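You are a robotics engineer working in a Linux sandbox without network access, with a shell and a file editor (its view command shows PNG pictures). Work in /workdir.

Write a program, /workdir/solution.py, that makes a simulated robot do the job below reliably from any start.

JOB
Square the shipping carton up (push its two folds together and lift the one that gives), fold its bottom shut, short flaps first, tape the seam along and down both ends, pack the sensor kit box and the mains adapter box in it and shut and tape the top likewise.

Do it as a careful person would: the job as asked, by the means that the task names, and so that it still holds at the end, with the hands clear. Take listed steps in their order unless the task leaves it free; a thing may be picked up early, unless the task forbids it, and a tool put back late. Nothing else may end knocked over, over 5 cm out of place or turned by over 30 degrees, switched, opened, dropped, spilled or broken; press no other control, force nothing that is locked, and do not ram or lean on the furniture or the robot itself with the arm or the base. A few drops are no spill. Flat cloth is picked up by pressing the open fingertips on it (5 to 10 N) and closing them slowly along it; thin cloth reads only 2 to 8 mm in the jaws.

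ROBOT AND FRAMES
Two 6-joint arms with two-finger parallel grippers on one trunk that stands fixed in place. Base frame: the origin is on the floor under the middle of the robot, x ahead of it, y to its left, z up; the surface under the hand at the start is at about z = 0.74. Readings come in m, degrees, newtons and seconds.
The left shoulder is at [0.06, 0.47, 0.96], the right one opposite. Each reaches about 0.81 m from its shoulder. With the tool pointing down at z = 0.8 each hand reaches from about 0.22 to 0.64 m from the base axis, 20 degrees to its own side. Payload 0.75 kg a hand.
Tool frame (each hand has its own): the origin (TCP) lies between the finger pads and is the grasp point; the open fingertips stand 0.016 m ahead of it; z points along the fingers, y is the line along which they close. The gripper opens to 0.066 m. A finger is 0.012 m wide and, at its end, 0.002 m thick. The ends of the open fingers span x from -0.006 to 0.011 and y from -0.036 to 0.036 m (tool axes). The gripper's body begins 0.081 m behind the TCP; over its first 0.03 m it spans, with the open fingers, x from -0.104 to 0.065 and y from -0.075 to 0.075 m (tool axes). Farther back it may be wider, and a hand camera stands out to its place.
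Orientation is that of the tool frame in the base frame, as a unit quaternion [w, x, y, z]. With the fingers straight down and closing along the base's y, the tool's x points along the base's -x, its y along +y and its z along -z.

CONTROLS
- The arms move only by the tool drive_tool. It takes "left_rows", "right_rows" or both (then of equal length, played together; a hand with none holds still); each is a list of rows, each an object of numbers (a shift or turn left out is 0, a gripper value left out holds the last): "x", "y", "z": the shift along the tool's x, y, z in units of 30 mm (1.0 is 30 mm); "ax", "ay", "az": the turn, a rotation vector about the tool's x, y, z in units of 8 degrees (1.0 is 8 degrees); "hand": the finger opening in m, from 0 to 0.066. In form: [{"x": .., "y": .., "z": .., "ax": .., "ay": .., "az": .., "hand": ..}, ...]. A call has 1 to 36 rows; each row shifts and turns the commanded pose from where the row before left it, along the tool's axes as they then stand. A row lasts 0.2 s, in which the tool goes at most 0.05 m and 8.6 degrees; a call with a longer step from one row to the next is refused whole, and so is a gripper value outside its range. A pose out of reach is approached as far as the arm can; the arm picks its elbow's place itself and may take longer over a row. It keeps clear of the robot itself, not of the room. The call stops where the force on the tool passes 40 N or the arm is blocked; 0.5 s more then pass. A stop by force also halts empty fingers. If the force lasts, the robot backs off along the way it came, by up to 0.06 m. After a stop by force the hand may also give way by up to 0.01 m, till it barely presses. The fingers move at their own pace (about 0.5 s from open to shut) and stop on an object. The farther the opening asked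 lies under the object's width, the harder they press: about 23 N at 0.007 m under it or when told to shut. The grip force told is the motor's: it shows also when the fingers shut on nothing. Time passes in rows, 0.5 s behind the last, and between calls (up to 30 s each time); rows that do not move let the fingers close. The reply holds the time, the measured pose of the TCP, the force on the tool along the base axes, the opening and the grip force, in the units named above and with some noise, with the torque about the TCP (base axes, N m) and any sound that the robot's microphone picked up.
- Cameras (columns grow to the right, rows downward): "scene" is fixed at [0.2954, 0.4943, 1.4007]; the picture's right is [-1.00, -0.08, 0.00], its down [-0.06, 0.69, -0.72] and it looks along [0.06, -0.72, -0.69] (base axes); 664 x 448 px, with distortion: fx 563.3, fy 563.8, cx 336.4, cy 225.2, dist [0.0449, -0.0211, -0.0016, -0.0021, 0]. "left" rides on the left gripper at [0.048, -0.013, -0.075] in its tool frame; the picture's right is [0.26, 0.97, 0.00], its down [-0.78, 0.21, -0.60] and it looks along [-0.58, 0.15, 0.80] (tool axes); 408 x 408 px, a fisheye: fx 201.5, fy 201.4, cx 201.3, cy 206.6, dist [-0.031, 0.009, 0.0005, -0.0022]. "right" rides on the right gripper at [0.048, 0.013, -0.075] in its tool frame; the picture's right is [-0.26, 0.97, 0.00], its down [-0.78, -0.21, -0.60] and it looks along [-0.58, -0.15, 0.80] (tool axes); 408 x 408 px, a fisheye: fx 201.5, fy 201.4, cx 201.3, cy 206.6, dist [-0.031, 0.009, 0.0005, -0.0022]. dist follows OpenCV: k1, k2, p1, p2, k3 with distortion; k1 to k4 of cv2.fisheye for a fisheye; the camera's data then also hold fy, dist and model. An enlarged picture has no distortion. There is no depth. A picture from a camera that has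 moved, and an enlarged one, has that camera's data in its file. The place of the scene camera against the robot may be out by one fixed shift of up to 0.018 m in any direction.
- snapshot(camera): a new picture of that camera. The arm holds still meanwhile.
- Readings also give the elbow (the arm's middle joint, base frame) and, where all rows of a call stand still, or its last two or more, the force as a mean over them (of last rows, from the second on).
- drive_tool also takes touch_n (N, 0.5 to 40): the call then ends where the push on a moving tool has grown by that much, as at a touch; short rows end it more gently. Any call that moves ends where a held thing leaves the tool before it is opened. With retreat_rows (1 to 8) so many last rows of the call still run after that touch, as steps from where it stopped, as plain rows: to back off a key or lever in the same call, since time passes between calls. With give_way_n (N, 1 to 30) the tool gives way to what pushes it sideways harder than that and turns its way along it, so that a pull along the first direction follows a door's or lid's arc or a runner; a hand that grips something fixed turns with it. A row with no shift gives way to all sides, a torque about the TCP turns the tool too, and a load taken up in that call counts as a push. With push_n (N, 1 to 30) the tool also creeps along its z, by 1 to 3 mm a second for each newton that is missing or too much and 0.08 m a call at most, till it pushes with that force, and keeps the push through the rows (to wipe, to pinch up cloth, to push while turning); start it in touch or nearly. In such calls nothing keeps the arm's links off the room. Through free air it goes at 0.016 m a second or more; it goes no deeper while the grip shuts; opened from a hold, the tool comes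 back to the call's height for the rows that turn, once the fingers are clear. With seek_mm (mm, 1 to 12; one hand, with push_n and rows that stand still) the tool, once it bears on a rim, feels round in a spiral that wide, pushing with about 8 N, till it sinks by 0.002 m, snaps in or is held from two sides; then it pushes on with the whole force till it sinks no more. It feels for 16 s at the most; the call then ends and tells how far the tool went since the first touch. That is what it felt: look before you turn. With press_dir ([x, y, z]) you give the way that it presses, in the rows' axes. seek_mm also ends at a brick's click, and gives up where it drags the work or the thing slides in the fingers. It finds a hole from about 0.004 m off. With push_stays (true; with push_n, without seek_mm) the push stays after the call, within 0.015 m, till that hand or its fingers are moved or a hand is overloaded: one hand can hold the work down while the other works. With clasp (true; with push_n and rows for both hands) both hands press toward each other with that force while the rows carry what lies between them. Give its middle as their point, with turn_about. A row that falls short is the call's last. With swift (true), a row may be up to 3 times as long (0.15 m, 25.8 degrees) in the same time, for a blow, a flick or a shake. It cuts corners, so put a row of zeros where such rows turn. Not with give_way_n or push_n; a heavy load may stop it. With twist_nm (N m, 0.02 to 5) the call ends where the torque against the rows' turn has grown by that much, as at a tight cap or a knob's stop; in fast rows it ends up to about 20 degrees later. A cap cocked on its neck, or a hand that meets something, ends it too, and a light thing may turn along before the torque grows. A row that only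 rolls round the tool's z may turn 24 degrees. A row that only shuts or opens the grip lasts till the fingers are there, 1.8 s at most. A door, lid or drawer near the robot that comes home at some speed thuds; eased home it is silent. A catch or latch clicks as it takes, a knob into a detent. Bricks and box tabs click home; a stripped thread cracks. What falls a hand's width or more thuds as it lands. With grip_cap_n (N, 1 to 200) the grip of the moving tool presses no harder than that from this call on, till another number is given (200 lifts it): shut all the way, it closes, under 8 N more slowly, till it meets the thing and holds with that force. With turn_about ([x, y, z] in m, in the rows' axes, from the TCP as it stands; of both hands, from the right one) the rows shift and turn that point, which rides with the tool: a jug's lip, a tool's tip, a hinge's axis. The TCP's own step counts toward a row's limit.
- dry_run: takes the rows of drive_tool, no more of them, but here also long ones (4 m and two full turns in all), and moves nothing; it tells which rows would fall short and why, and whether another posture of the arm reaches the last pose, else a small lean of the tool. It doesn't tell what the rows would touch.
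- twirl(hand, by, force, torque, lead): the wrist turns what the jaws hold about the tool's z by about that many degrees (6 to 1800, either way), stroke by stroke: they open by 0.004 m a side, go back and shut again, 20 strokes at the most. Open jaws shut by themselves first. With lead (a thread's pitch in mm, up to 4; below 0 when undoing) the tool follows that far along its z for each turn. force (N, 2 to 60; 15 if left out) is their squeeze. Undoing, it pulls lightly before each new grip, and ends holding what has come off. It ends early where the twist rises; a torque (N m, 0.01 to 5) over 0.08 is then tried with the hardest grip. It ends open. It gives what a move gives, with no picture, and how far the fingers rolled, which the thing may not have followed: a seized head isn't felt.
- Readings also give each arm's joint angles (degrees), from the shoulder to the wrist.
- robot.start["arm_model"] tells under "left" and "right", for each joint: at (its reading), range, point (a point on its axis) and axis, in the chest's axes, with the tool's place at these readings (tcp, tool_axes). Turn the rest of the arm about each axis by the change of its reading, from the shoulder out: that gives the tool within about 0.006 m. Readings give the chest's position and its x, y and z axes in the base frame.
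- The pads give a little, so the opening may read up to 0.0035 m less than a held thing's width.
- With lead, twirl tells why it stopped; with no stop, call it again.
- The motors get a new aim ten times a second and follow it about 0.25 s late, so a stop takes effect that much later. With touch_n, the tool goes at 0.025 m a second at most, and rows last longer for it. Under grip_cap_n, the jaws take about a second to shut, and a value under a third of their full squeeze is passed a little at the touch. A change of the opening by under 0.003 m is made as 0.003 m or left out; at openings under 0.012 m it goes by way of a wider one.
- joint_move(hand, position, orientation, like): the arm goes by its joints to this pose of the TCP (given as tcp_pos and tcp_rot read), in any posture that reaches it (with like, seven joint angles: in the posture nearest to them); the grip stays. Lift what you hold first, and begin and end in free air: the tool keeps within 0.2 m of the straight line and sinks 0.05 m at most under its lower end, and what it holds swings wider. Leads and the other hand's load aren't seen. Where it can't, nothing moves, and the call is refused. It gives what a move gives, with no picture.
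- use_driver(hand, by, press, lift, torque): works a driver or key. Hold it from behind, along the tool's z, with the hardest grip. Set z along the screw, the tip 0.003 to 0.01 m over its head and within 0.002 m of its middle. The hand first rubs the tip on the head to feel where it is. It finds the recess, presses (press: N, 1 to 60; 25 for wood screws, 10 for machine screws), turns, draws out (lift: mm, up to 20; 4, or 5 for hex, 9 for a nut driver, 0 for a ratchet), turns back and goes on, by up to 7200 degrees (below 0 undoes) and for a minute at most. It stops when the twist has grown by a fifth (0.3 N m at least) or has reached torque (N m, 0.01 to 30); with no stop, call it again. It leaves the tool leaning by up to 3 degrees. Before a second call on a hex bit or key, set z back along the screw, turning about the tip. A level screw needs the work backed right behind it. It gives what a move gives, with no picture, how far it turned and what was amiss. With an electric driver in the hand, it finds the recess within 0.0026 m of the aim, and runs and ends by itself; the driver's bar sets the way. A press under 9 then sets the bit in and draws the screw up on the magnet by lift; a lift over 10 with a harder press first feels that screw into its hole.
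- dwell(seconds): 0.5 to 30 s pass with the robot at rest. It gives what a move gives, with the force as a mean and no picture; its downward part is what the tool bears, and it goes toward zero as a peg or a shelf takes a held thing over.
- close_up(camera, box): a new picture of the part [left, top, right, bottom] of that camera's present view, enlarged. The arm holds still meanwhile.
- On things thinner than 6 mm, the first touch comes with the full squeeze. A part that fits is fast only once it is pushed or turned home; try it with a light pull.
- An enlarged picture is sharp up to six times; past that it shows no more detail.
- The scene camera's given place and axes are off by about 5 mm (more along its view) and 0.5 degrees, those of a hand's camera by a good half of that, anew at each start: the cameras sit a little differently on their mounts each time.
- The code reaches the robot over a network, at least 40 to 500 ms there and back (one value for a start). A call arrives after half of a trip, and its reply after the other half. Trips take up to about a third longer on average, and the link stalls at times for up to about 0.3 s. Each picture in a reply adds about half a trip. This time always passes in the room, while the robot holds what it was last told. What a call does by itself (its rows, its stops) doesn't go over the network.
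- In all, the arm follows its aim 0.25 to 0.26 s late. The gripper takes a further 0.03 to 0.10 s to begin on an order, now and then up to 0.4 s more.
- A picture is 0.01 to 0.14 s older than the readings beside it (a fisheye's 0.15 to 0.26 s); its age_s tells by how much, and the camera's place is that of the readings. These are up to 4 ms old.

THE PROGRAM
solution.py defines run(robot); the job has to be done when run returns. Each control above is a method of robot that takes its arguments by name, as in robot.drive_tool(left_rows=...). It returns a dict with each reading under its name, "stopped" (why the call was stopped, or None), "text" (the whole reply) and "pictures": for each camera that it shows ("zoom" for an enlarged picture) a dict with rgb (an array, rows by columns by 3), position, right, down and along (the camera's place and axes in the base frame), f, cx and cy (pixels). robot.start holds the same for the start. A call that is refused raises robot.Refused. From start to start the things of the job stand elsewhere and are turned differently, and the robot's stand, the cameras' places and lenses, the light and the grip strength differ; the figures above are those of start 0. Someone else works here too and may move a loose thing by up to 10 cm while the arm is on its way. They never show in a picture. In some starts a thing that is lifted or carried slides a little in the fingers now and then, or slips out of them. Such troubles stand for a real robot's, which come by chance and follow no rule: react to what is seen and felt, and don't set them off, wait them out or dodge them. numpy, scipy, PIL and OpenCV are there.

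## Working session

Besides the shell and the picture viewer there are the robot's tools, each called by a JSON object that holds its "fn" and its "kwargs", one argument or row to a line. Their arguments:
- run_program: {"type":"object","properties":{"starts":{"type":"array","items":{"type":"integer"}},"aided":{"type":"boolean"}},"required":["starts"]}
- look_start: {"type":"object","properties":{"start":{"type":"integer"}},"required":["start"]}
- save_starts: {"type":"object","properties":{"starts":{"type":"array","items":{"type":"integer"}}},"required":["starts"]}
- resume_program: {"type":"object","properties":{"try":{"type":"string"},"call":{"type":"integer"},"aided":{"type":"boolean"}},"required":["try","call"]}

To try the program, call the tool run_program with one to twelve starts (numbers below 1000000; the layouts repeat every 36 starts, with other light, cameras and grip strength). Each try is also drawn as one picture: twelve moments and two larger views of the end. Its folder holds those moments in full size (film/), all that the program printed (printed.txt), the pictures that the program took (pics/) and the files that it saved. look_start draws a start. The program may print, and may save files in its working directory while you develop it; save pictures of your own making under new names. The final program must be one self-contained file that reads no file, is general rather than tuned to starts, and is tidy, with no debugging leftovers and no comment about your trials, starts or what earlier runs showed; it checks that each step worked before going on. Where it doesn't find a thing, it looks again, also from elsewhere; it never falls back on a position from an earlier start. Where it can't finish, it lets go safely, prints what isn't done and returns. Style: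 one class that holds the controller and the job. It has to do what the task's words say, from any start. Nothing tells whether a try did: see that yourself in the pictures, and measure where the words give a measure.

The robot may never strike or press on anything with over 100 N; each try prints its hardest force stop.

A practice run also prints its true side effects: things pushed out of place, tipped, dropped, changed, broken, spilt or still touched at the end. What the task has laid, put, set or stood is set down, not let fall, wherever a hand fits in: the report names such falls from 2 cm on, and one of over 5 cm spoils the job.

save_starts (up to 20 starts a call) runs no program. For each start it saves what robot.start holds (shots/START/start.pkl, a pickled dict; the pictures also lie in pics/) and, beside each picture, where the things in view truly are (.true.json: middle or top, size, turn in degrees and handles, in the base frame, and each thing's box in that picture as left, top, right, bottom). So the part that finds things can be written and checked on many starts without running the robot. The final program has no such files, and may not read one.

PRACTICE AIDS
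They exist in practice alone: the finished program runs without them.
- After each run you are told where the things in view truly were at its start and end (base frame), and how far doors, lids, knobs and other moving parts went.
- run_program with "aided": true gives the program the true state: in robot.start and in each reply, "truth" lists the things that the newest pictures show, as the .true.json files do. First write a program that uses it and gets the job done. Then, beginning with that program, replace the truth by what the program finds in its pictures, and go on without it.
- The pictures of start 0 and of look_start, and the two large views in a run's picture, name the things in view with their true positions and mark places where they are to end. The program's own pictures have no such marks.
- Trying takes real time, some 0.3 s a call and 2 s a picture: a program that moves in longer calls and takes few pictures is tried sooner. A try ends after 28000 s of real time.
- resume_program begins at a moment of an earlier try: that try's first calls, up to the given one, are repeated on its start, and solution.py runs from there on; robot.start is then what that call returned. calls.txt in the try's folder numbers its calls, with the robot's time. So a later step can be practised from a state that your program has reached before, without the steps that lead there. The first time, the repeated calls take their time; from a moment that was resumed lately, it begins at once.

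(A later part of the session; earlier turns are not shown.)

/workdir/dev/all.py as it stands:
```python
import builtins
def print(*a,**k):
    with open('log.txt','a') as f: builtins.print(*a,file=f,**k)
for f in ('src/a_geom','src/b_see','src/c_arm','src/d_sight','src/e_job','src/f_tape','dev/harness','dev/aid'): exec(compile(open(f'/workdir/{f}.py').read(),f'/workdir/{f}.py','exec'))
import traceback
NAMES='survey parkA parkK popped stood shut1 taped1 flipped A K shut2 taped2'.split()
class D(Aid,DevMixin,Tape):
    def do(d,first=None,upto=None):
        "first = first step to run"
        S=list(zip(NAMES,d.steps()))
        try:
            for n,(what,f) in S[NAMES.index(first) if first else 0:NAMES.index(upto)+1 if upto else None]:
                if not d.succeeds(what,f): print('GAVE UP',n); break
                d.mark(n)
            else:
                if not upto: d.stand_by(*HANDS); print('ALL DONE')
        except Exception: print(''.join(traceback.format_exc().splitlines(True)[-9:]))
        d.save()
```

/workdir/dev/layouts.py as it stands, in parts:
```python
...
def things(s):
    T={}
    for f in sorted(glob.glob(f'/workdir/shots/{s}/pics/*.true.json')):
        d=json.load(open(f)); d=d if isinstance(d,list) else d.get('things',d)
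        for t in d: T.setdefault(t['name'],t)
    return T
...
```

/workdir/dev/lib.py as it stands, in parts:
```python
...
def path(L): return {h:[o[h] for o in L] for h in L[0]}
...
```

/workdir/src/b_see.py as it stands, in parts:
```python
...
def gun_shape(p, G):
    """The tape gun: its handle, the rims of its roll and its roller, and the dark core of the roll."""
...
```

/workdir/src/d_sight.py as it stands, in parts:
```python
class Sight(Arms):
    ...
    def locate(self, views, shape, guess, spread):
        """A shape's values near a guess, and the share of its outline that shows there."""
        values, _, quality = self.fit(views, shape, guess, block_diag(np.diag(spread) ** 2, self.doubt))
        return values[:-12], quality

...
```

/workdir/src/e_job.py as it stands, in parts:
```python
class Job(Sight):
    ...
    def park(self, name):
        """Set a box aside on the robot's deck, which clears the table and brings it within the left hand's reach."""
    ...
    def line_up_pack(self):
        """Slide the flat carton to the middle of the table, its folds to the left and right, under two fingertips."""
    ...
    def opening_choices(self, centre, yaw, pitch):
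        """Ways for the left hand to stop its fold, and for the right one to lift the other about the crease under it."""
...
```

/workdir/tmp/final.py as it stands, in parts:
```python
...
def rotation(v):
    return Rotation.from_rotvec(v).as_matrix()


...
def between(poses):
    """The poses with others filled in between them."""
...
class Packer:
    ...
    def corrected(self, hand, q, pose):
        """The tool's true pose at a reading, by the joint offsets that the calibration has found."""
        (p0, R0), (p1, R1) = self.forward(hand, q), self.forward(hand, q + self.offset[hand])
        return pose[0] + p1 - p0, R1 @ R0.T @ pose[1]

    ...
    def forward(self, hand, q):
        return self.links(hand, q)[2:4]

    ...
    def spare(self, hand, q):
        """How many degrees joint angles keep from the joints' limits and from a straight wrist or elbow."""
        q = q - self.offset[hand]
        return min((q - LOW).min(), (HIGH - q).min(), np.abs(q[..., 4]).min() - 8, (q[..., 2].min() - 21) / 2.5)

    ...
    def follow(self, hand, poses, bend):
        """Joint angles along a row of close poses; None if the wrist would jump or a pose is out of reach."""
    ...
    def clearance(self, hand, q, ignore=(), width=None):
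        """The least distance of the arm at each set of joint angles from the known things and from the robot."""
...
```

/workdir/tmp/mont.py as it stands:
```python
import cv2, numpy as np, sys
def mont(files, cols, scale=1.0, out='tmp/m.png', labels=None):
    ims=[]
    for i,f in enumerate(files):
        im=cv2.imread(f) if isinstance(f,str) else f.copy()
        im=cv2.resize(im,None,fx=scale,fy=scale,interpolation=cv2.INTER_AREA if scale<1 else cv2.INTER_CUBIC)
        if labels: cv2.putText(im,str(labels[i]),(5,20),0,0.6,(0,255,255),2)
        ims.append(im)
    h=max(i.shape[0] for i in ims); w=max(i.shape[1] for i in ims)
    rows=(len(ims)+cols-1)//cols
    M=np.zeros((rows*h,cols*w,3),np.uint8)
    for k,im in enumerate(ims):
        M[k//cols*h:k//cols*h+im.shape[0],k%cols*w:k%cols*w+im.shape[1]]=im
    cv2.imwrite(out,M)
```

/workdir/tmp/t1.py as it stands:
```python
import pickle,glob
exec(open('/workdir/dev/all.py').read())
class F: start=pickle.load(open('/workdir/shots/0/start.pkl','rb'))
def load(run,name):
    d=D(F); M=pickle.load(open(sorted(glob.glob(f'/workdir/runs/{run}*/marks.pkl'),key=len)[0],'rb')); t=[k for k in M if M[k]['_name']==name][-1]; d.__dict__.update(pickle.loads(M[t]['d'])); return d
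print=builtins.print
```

```bash
cd /workdir && cat > tmp/k5.py <<'E'
exec(open('/workdir/tmp/t1.py').read())
d=load('104_start14','carried')
print(d.offset,d.bias,d.in_step); print({h:(d.target[h]-d.offset[h]).round(1) for h in HANDS})
V=pickle.load(open('runs/104_start14/views.pkl','rb'))
for v in V[:9]:
    q,(p,R)=v['reading']; p1,R1=d.forward(v['hand'],q); print(v['n'],v['hand'],q.round(1),((p-p1)*1000).round())
V2=pickle.load(open('runs/103_start14/views.pkl','rb'))
for v in V2:
    if 200<v['n']<245: q,(p,R)=v['reading']; p1,R1=d.forward(v['hand'],q); print(v['n'],v['hand'],q.round(1),((p-p1)*1000).round())
for m in ('mid','laid'):
    d=load('104_start14',m); print((d.target['right']-d.offset['right']).round(1),d.bias['right'])
for v in V:
    if 285<v['n']<295 or v['n']>320: q,(p,R)=v['reading']; print(v['n'],v['hand'],q.round(1))
E
python -W ignore tmp/k5.py; ls runs/104_start14/pics | grep scene.png | head -5
```

```text
{'left': array([-0.6514, -0.1385, -0.244 ,  0.9598, -0.2337, -4.0946]), 'right': array([-0.1957,  0.0192, -0.5745,  0.2098,  0.0165,  1.3071])} {'left': array([0., 0., 0., 0., 0., 0.]), 'right': array([0., 0., 0., 0., 0., 0.])} {'left': True, 'right': True}
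{'left': array([ 80.5,  17.5,  71.1, -30.4,  63.9,  54. ]), 'right': array([  0.7,  -3.4,  98.8,  39.8,  87.2, -95.6])}
234 right [-21.1   7.3 146.7 138.7  20.6  29.5] [-0.  0.  0.]
250 left [ 79.4  17.   73.6 -29.9  62.5  52.9] [ 0. -0.  1.]
259 right [ -7.2   5.7 103.6  64.5  50.1 -64.7] [-0.  0. -1.]
268 right [ -2.9   4.8 105.9  65.5  46.7 -65.4] [ 0. -0.  0.]
271 right [  0.    2.4 109.1  66.7  45.8 -64.4] [-0.  0.  0.]
274 right [ -0.5   0.  107.5  63.6  48.  -58.7] [ 0. -0.  1.]
277 right [ -1.1  -1.6 104.2  60.   50.7 -53.5] [ 0. -0.  0.]
280 right [ -2.2  -2.1 101.1  57.5  52.  -51.1] [ 0. -0.  0.]
283 right [  3.8  -6.6 103.5  51.1  46.  -46.9] [ 0. -0.  0.]
209 left [ 55.1 -16.2 112.1   0.6  45.5   1.7] [0. 0. 0.]
211 right [ 53.1 -23.1 115.9  -6.5  41.6   7.2] [-0. -0. -0.]
225 left [ 80.2  18.2  71.9 -30.2  63.5  54.5] [0. 0. 0.]
227 right [ -6.5  -7.1 102.3  44.6  86.  -99.5] [-0.  0. -0.]
234 right [-21.2   7.6 146.7 137.7  20.6  29.7] [-0.  0. -0.]
[ 53.9 -10.3 104.9 -36.1  41.4  25.3] [ 2.      2.     -2.     -2.     -0.3339  2.    ]
[ 93.9  41.1  65.6 -73.4  87.   36.3] [ 2.      2.     -2.     -2.     -0.3339  2.    ]
286 right [  9.9 -10.1 107.1  42.3  40.3 -42.6]
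289 right [ 27.6 -15.  109.5   9.8  31.6 -12.5]
292 right [ 53.3 -11.1 105.3 -42.   40.7  35.1]
322 right [ 88.3  44.9  55.1 -79.4  89.2  33.6]
325 right [ 89.1  43.8  59.3 -80.4  89.6  35.6]
352 left [ 79.4  16.9  73.5 -29.3  62.2  52.5]
354 right [ -5.4  -8.2 103.1  44.9  84.4 -97.4]
299_scene.png
302_scene.png
308_scene.png
311_scene.png
314_scene.png
```

```bash
cd /workdir && python -c "
import sys; sys.path.insert(0,'tmp')
from mont import *
import pickle
V=pickle.load(open('runs/104_start14/views.pkl','rb'))
mont(['runs/104_start14/pics/299_scene.png','runs/104_start14/pics/311_scene.png',V[1]['colour'][:,:,::-1],V[2]['colour'][:,:,::-1]],2,1.1)"; sed -n 14,34p runs/104_start14/calls.txt | tr '\n' ';'
```

```text
14 17.3 s snapshot;15 19.5 s drive_tool;16 21.8 s drive_tool;17 21.8 s snapshot;18 24.5 s drive_tool;19 24.6 s snapshot;20 27.8 s drive_tool;21 27.9 s snapshot;22 33.9 s drive_tool;23 45.7 s drive_tool;24 46.7 s drive_tool;25 47.7 s drive_tool;26 47.8 s snapshot;27 50.0 s drive_tool;28 51.0 s drive_tool;29 52.0 s drive_tool;30 53.0 s drive_tool;31 54.1 s drive_tool;32 54.2 s snapshot;33 55.7 s drive_tool;34 56.8 s drive_tool;
```

View /workdir/tmp/m.png

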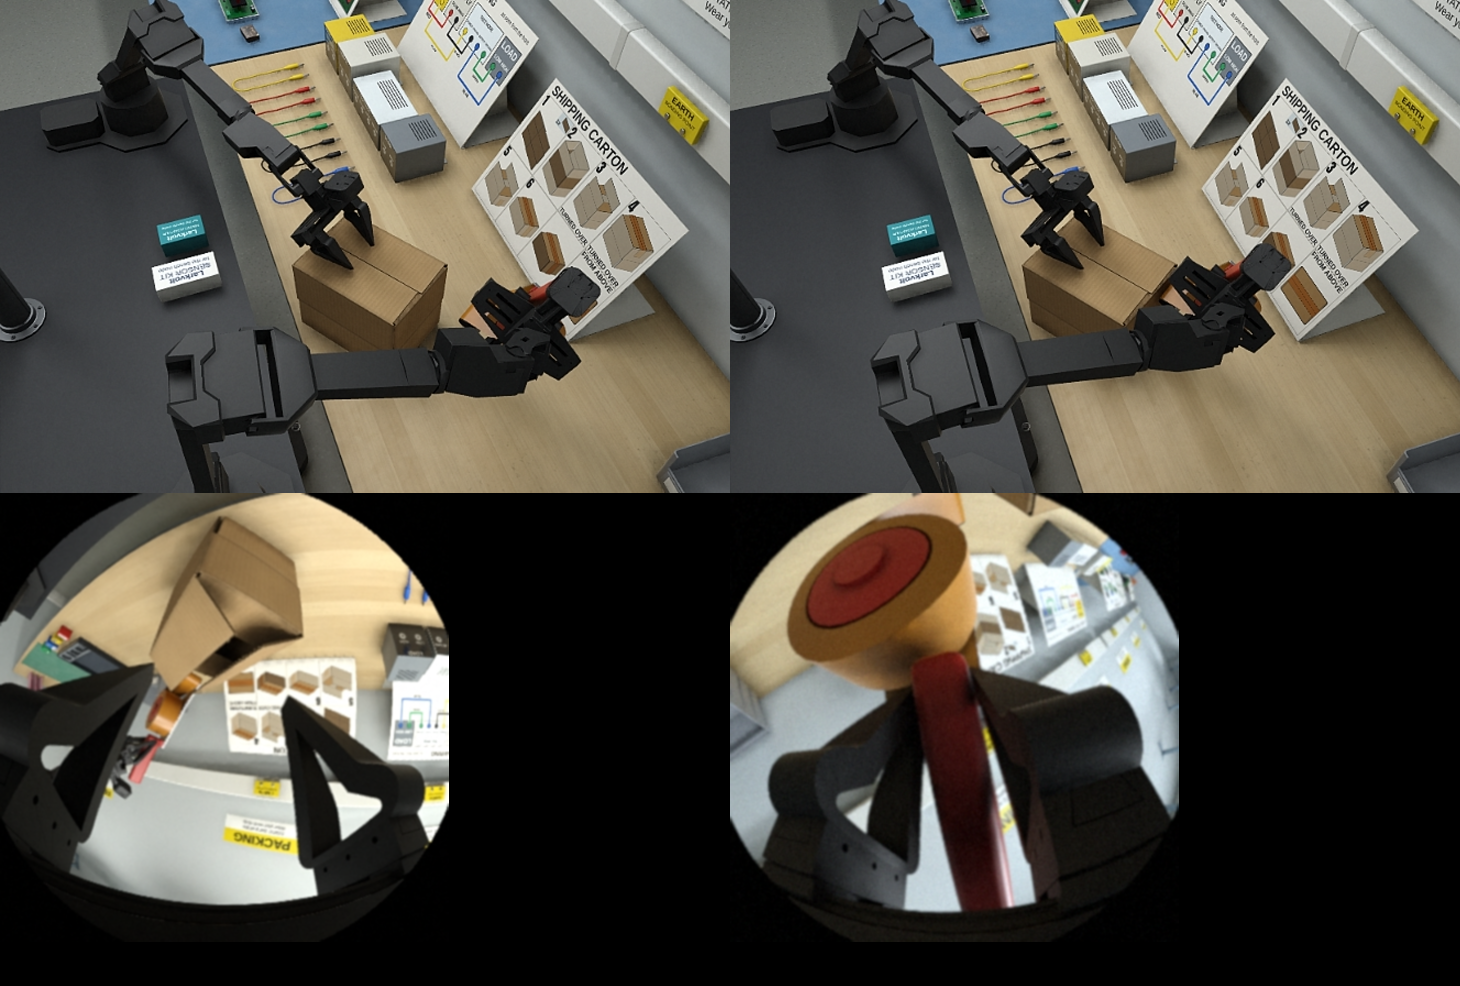

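```bash
cd /workdir && cat > tmp/k6.py <<'E'
exec(open('/workdir/tmp/t1.py').read())
import time
for r in ('104_start14','105_start7'):
  d=load(r,'mid'); V=pickle.load(open(f'runs/{r}/views.pkl','rb'))
  for v in [v for v in V if v['hand']=='right'][1:-1:3]:
    view=dict(v,colour=v['colour'].astype('f4')+12,slopes=np.zeros((6,12)))
    p,R=d.corrected('right',*v['reading']); offset,axes=-GUN_TOOL.T @ GRASP, GUN_TOOL.T
    def held(v):
        spin = axes @ rotation(np.radians(v[3:]))
        return offset + axes @ (v[:3] + GRASP) - spin @ GRASP, spin
    out=[];t=time.time()
    for dr in (-7,0,7,14):
        values,q=d.locate([view], lambda v: gun_shape(p + R @ held(v)[0], R @ held(v)[1]),vec(0,0,0,0,dr,0), (0.005, 0.001, 0.004, 1.5, 4, 2))
        out.append(f"{(values*(1000,1000,1000,1,1,1)).round().astype(int)} {q:.2f}")
    print(v['n'],*out,round(time.time()-t,1))
E
python -W ignore tmp/k6.py
```

```text
259 [ 3  0 -2  1 -2 -1] 0.47 [ 3  0 -2  1 -2 -1] 0.43 [-8  0 -3  1  9  1] 0.57 [-10   0  -5   0   6   1] 0.79 0.3
274 [ 3  0 -3  0 -3 -1] 0.45 [ 2 -1  0  0  0 -1] 0.46 [-7 -1 -1  0  9  2] 0.55 [-7 -1  0  0 10  2] 0.55 0.3
283 [ 1 -1  1 -1 -5 -1] 0.44 [ 2  0 -1  0 -2 -1] 0.46 [ 5 -1 -3 -1  4  0] 0.47 [-10   0  -4   0   7   1] 0.72 0.3
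292 [ 2 -1 -1  0 -4 -3] 0.50 [ 4  0 -3 -1  0 -1] 0.46 [-10   0  -4   1   7   1] 0.67 [-9  0 -3  1  8  1] 0.63 0.3
304 [-2  0  1 -1 -6 -1] 0.48 [ 0  0  1  0 -2  0] 0.48 [ 7  0 -2  0  4  1] 0.42 [-8 -1 -1  1  9  1] 0.57 0.3
313 [  3  -1   0   0 -10   0] 0.48 [ 2 -1 -1  0 -3  2] 0.45 [-1  0  5 -1  5  1] 0.40 [ 4  0  1 -1 16  1] 0.36 0.3
322 [ 1  0  1  0 -9  2] 0.37 [1 0 2 0 0 1] 0.32 [ 3  1  0  0  8 -1] 0.40 [ 3  0  2 -1 16  1] 0.39 0.3
236 [ 0  0  5  1 -6 -1] 0.42 [ 0  0  0  2  1 -1] 0.43 [ 2 -1 -1  1  6  0] 0.43 [  0   0 -11   0  15   0] 0.77 0.3
250 [-4 -1  2  0 -5  0] 0.36 [-1 -1  2  0  3 -2] 0.35 [-1 -1  1  1  7  2] 0.37 [ -1  -1 -10   0  15   2] 0.71 0.3
259 [ 0 -1  0  0 -6 -1] 0.39 [-1 -1  1  0  2  2] 0.40 [ 2 -1  1  1 10  2] 0.42 [ 0 -1 -9  0 15  1] 0.73 0.3
268 [-3  0  3  2 -8 -2] 0.42 [ 3  0 -1  0  1  0] 0.36 [-2 -1 -7  1 10 -1] 0.46 [ 0 -1 -9  0 16  0] 0.81 0.3
280 [-1  0  0  0 -6 -2] 0.40 [ 2  0 -2 -1  4  2] 0.37 [ 2 -1  1  0  9  0] 0.35 [-2  2 -8  2 16  1] 0.71 0.3
289 [ 1  0  1  0 -8  2] 0.38 [ 1  0  2  1 -2 -2] 0.41 [ 2  0  1  0 12  0] 0.40 [-2  0 -2  0  9 -1] 0.36 0.3
298 [ 0  0  3  1 -5  0] 0.42 [ 2  1  1  0 -3  1] 0.43 [-3  0  1  1  6  1] 0.38 [-1  0 -3  1 11  0] 0.36 0.3
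```

View /workdir/runs/103_start12/film.png

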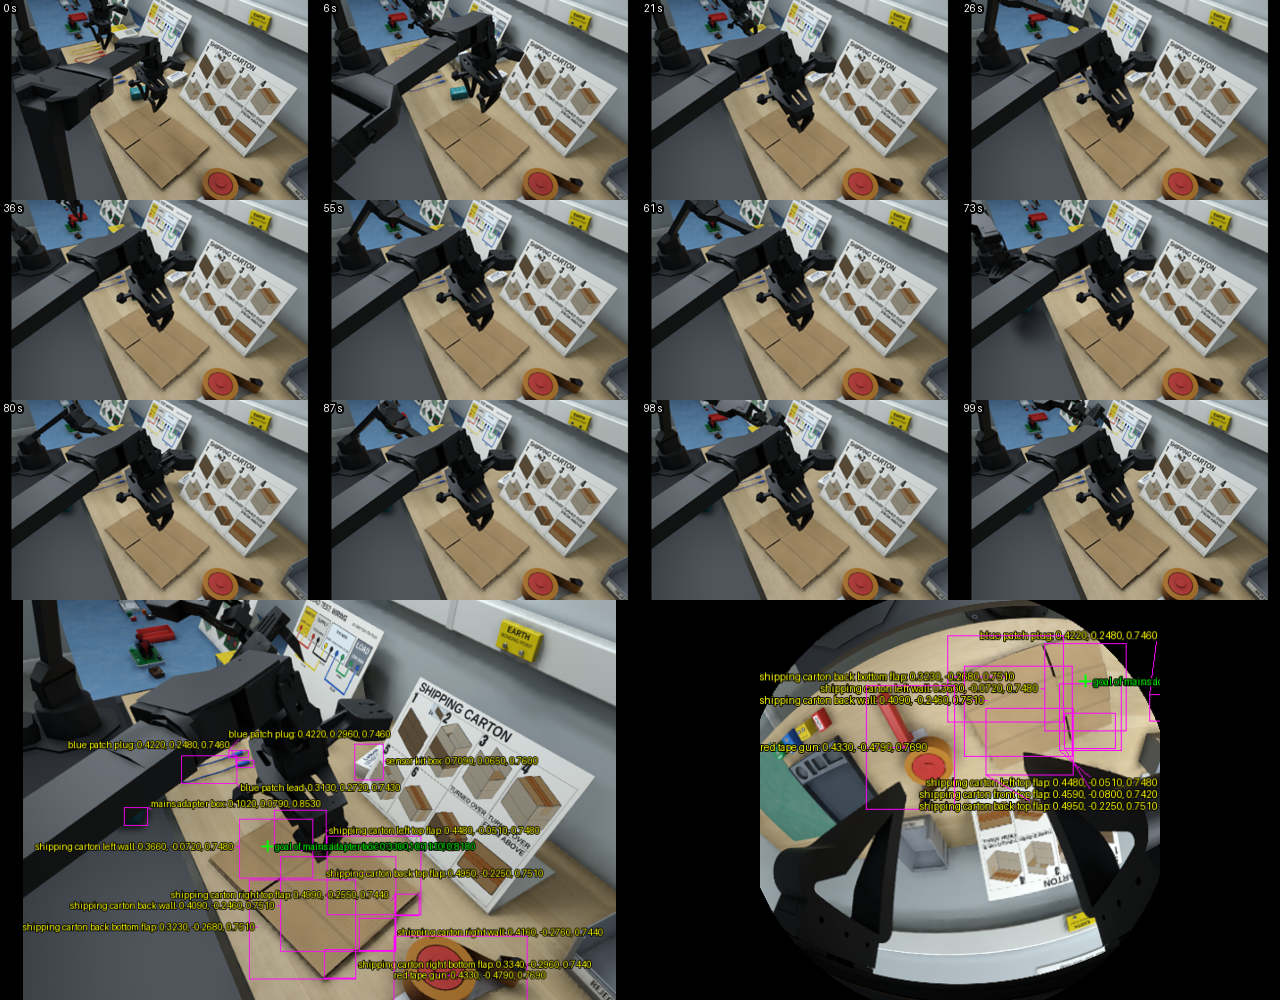

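```bash
cd /workdir && head -8 runs/094_start12/printed.txt | cut -c1-120; cat > tmp/k7.py <<'E'
exec(open('/workdir/tmp/t1.py').read())
for r in ('094_start12','103_start12'):
  V=pickle.load(open(f'runs/{r}/views.pkl','rb'))
  print([(v['n'],v['truth'][KIT]['centre'][:2],v['truth'][KIT]['_n']) for v in V[8:13]])
d=load('103_start12','parkA'); print(d.things[KIT],d.edge)
for k,s in d.solids.items(): print(k,(s[0]-s[1])[:2].round(3),(s[0]+s[1])[:2].round(3))
cv2.imwrite('tmp/o.png',np.hstack([v['colour'][:,:,::-1] for v in (V[1],V[-1])]))
E
python -W ignore tmp/k7.py; sed -i 's/for dr in (-7,0,7,14):/for dr in (0,8,16):/; s/values,q=d.locate(\[view\], \(lambda.*1\]),\)vec(0,0,0,0,dr,0), (0.005, 0.001, 0.004, 1.5, 4, 2))/values,_,q=d.fit([view], \1vec(0,0,0,0,dr,0),block_diag(np.diag((0.007, 0.001, 0.006, 1.5, 6, 2))**2,d.doubt),(45,22,10,4)); values=values[:6]/' tmp/k6.py; python -W ignore tmp/k6.py
```

```text
== MARK survey call 22 t=35.7 real=35
   recheck mains adapter box [  0.4441   0.0972 165.4376] 0.89
   mains  err [-3. -2.] -0.6
== MARK parkA call 40 t=69.2 real=65
   recheck sensor kit box [ 0.6005  0.1027 13.266 ] 0.74
   sensor err [-4.  1.] 0.3
== MARK parkK call 69 t=124.9 real=117
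   recheck flat carton [  0.3895  -0.1753 -76.0419] 0.71
[(21, [0.672, 0.113], 21), (28, [0.672, 0.113], 28), (50, [0.605, 0.102], 50), (56, [0.605, 0.102], 56), (71, [0.092, -0.023], 71)]
[(21, [0.672, 0.113], 21), (28, [0.672, 0.113], 28), (48, [0.709, 0.065], 48)]
(array([0.6724, 0.1107, 0.76  ]), np.float64(10.032474142654308)) 0.1999999999999999
deck [-0.43 -0.8 ] [0.17 0.8 ]
flat carton [ 0.209 -0.3  ] [ 0.569 -0.05 ]
tape gun [ 0.413 -0.543] [ 0.585 -0.416]
handle [ 0.273 -0.52 ] [ 0.413 -0.49 ]
sensor kit box [0.617 0.084] [0.727 0.138]
clutter 15 [ 0.315 -0.815] [ 0.745 -0.715]
clutter 27 [ 0.225 -0.74 ] [ 0.655 -0.655]
clutter 47 [ 0.66 -0.68] [ 1.09  -0.555]
clutter 141 [ 0.62  -0.335] [ 1.05  -0.085]
clutter 159 [ 0.615 -0.08 ] [1.045 0.005]
clutter 227 [0.515 0.21 ] [0.945 0.345]
clutter 240 [0.535 0.32 ] [0.965 0.41 ]
clutter 291 [0.555 0.385] [0.985 0.665]
back [ 0.7 -0.8] [1.  0.8]
mains adapter box [0.059 0.055] [0.141 0.105]
259 [-10   0  -6   0   6   1] 0.78 [-10   0  -6   0   6   1] 0.78 [-10   0  -6   0   6   1] 0.80 0.3
274 [-10   0  -5   0   6   1] 0.77 [-10   0  -4   0   7   1] 0.78 [-10   0  -4   0   7   1] 0.78 0.3
283 [-10   0  -5   0   6   1] 0.80 [-10   0  -5   0   6   1] 0.79 [-10   0  -4   0   7   1] 0.81 0.3
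292 [-10   0  -5   0   6   1] 0.78 [-10   0  -5   0   6   1] 0.78 [-10   0  -5   0   6   1] 0.79 0.3
304 [-11   0  -5   0   7   1] 0.75 [-11   0  -4   0   7   1] 0.77 [-11   0  -4   0   7   1] 0.76 0.3
313 [-9  0 -7  0 -2  2] 0.80 [-9  0 -7  0 -2  2] 0.80 [ 5  0 -6  1  9 -1] 0.40 0.3
322 [ -8   0 -10   1  -9   1] 0.81 [ -8   0 -10   1  -9   1] 0.81 [-8  0 -5 -1 15  0] 0.31 0.3
236 [  1   0 -12   0  15   0] 0.77 [  0   0 -11   0  15   0] 0.78 [  0   0 -11   0  15   0] 0.78 0.3
250 [  1  -1 -12   1  15   3] 0.78 [  1  -1 -12   1  15   3] 0.78 [  1  -1 -12   1  15   3] 0.78 0.3
259 [  2  -1 -12   1  14   2] 0.77 [  2  -1 -12   1  15   2] 0.76 [  2  -1 -12   1  15   2] 0.76 0.3
268 [  1  -1 -12   0  15   0] 0.83 [  1  -1 -12   0  15   0] 0.82 [  1  -1 -12   0  15   0] 0.81 0.3
280 [ -1   1 -10   3  15   2] 0.72 [  1  -1 -11   3  15   5] 0.83 [  1  -1 -11   3  15   5] 0.83 0.3
289 [  3  -1 -14  -2   2   5] 0.77 [ 2  0  3  0 13  1] 0.41 [  3  -1 -14  -2   2   5] 0.77 0.3
298 [-4  0 -3  0  1 -1] 0.35 [ 0  1  3  1 10  2] 0.41 [ 1  0  4  1 11  3] 0.42 0.3
```

View /workdir/tmp/o.png

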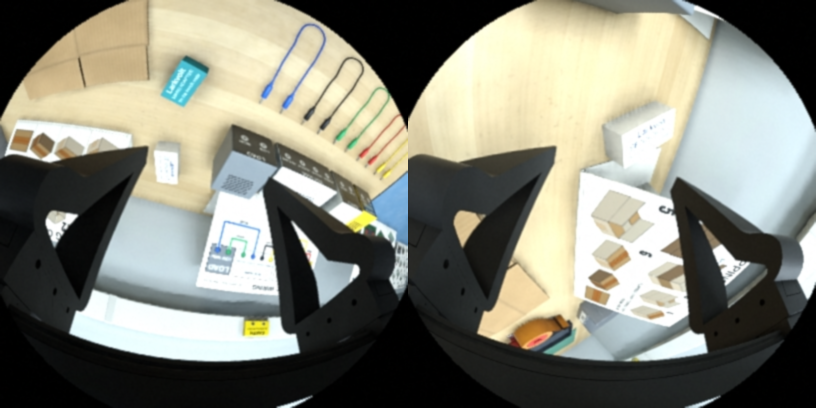

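```bash
cd /workdir && cat >> tmp/t1.py <<'E'
def why(d,options,ignore,width,bends=(1,-1),top=4):
    out=[]
    for k,(h,way,m) in enumerate(options):
        for bend in bends:
            p=d.follow(h,between(way),bend)
            if p is not None:
                g={n:round(1000*d.clearance(h,p,['mate',*[i for i in ignore if i in('table','load')]]+[x for x in d.solids if x!=n],width).min()) for n in ['-']+list(d.solids) if n not in ignore}
                out.append((min(g.values()),h,k,bend,round(d.spare(h,p),1),{n:v for n,v in g.items() if v<6 and (n=='-' or v<g['-'])}))
    print('  reachable',len(out),'of',len(options))
    for o in sorted(out,key=lambda o:-o[0])[:top]: print('   ',o)
def spy(d):
    old=d.choose
    def choose(options,ignore=(),width=None,bends=(1,-1)):
        r=old(options,ignore,width,bends)
        if r[0] is None: why(d,options,ignore,width,bends)
        return r
    d.choose=choose
def solids(d):
    for k,s in d.solids.items(): print('   ',k,(s[0]-s[1])[:2].round(3),(s[0]+s[1])[:2].round(3))
E
cat > tmp/k8.py <<'E'
exec(open('/workdir/tmp/t1.py').read())
d=load('103_start2','parkA'); print(d.things[KIT],d.edge); solids(d); spy(d)
try: d.park(KIT)
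except Trouble as e: print(e)
d=load('103_start17','parkK'); print(d.things,d.edge); solids(d); d.see_pack=lambda:0; d.note=lambda t:0
oc=d.opening_choices; spy(d)
try: d.line_up_pack()
except Trouble as e: print(e)
d=load('103_start24','lined'); print(d.things,d.edge); spy(d)
for p in (54,58,61): d.opening_choices(*d.things[PACK],p)
E
python -W ignore tmp/k8.py 2>&1 | cut -c1-220
```

```text
(array([0.5956, 0.1748, 0.76  ]), np.float64(158.08237409688388)) 0.1999999999999999
    deck [-0.43 -0.8 ] [0.17 0.8 ]
    flat carton [ 0.248 -0.26 ] [ 0.608 -0.01 ]
    tape gun [ 0.415 -0.511] [ 0.587 -0.384]
    handle [ 0.284 -0.519] [ 0.424 -0.489]
    sensor kit box [0.541 0.148] [0.651 0.202]
    clutter 13 [ 0.315 -0.815] [ 0.745 -0.725]
    clutter 27 [ 0.23 -0.75] [ 0.66  -0.655]
    clutter 28 [ 0.325 -0.68 ] [ 0.755 -0.65 ]
    clutter 50 [ 0.665 -0.675] [ 1.095 -0.54 ]
    clutter 72 [ 0.685 -0.46 ] [ 1.115 -0.43 ]
    clutter 73 [ 0.665 -0.455] [ 1.095 -0.425]
    clutter 115 [ 0.625 -0.45 ] [ 1.055 -0.215]
    clutter 134 [ 0.62 -0.24] [ 1.05 -0.12]
    clutter 206 [0.565 0.205] [0.995 0.24 ]
    clutter 207 [0.55  0.215] [0.98  0.245]
    clutter 235 [0.515 0.22 ] [0.945 0.385]
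    clutter 291 [0.535 0.36 ] [0.965 0.665]
    back [ 0.7 -0.8] [1.  0.8]
    mains adapter box [0.059 0.055] [0.141 0.105]
  reachable 5 of 32
    (-38, 'left', 12, 1, np.float64(18.5), {'clutter 206': -37, 'clutter 207': -36, 'clutter 235': -38})
    (-38, 'left', 13, 1, np.float64(4.1), {'clutter 206': -37, 'clutter 207': -36, 'clutter 235': -38})
    (-41, 'left', 10, 1, np.float64(10.9), {'clutter 206': -41, 'clutter 207': -33, 'clutter 235': -30})
    (-51, 'left', 14, -1, np.float64(1.9), {'clutter 206': -33, 'clutter 207': -38, 'clutter 235': -51})
  reachable 24 of 36
    (-9, 'left', 17, 1, np.float64(18.6), {'clutter 206': 0, 'clutter 207': -2, 'clutter 235': -9})
    (-9, 'left', 17, -1, np.float64(4.8), {'clutter 206': 0, 'clutter 207': -2, 'clutter 235': -9})
    (-10, 'left', 5, 1, np.float64(19.8), {'clutter 206': -8, 'clutter 207': -10, 'clutter 235': -9})
    (-10, 'left', 12, 1, np.float64(13.5), {'clutter 235': -10})
no hand can reach
{'flat carton': (array([ 0.4421, -0.2828,  0.747 ]), np.float64(-79.7239500577893)), 'tape gun': (array([ 0.3593, -0.592 ,  0.769 ]), np.float64(-15.246454503045925)), 'sensor kit box': (array([ 0.09 , -0.02 ,  0.853]), 
    deck [-0.43 -0.8 ] [0.17 0.8 ]
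    flat carton [ 0.262 -0.408] [ 0.622 -0.158]
    tape gun [ 0.43  -0.679] [ 0.602 -0.552]
    handle [ 0.289 -0.607] [ 0.429 -0.577]
    clutter 8 [ 0.225 -0.815] [ 0.655 -0.75 ]
    clutter 26 [ 0.675 -0.775] [ 1.105 -0.66 ]
    clutter 157 [ 0.67  -0.355] [ 1.1   -0.005]
    clutter 213 [0.52  0.115] [0.95  0.275]
    clutter 291 [0.54 0.25] [0.97  0.665]
    back [ 0.7 -0.8] [1.  0.8]
    mains adapter box [0.059 0.055] [0.141 0.105]
    sensor kit box [ 0.035 -0.047] [0.145 0.007]
  reachable 0 of 1
  reachable 0 of 1
  reachable 0 of 1
  reachable 0 of 24
no hand can reach
{'flat carton': (array([ 0.3994, -0.0675,  0.747 ]), np.float64(-86.15421695325008)), 'tape gun': (array([ 0.3501, -0.3742,  0.769 ]), np.float64(15.317250864875717)), 'sensor kit box': (array([ 0.09 , -0.02 ,  0.853]), 
  reachable 1 of 1
    (-31, 'right', 0, 1, np.float64(12.2), {'tape gun': -31, 'handle': -6})
  reachable 1 of 1
    (-30, 'right', 0, 1, np.float64(12.2), {'tape gun': -30, 'handle': 0})
  reachable 1 of 1
    (-29, 'right', 0, 1, np.float64(12.2), {'tape gun': -29, 'handle': 5})
```

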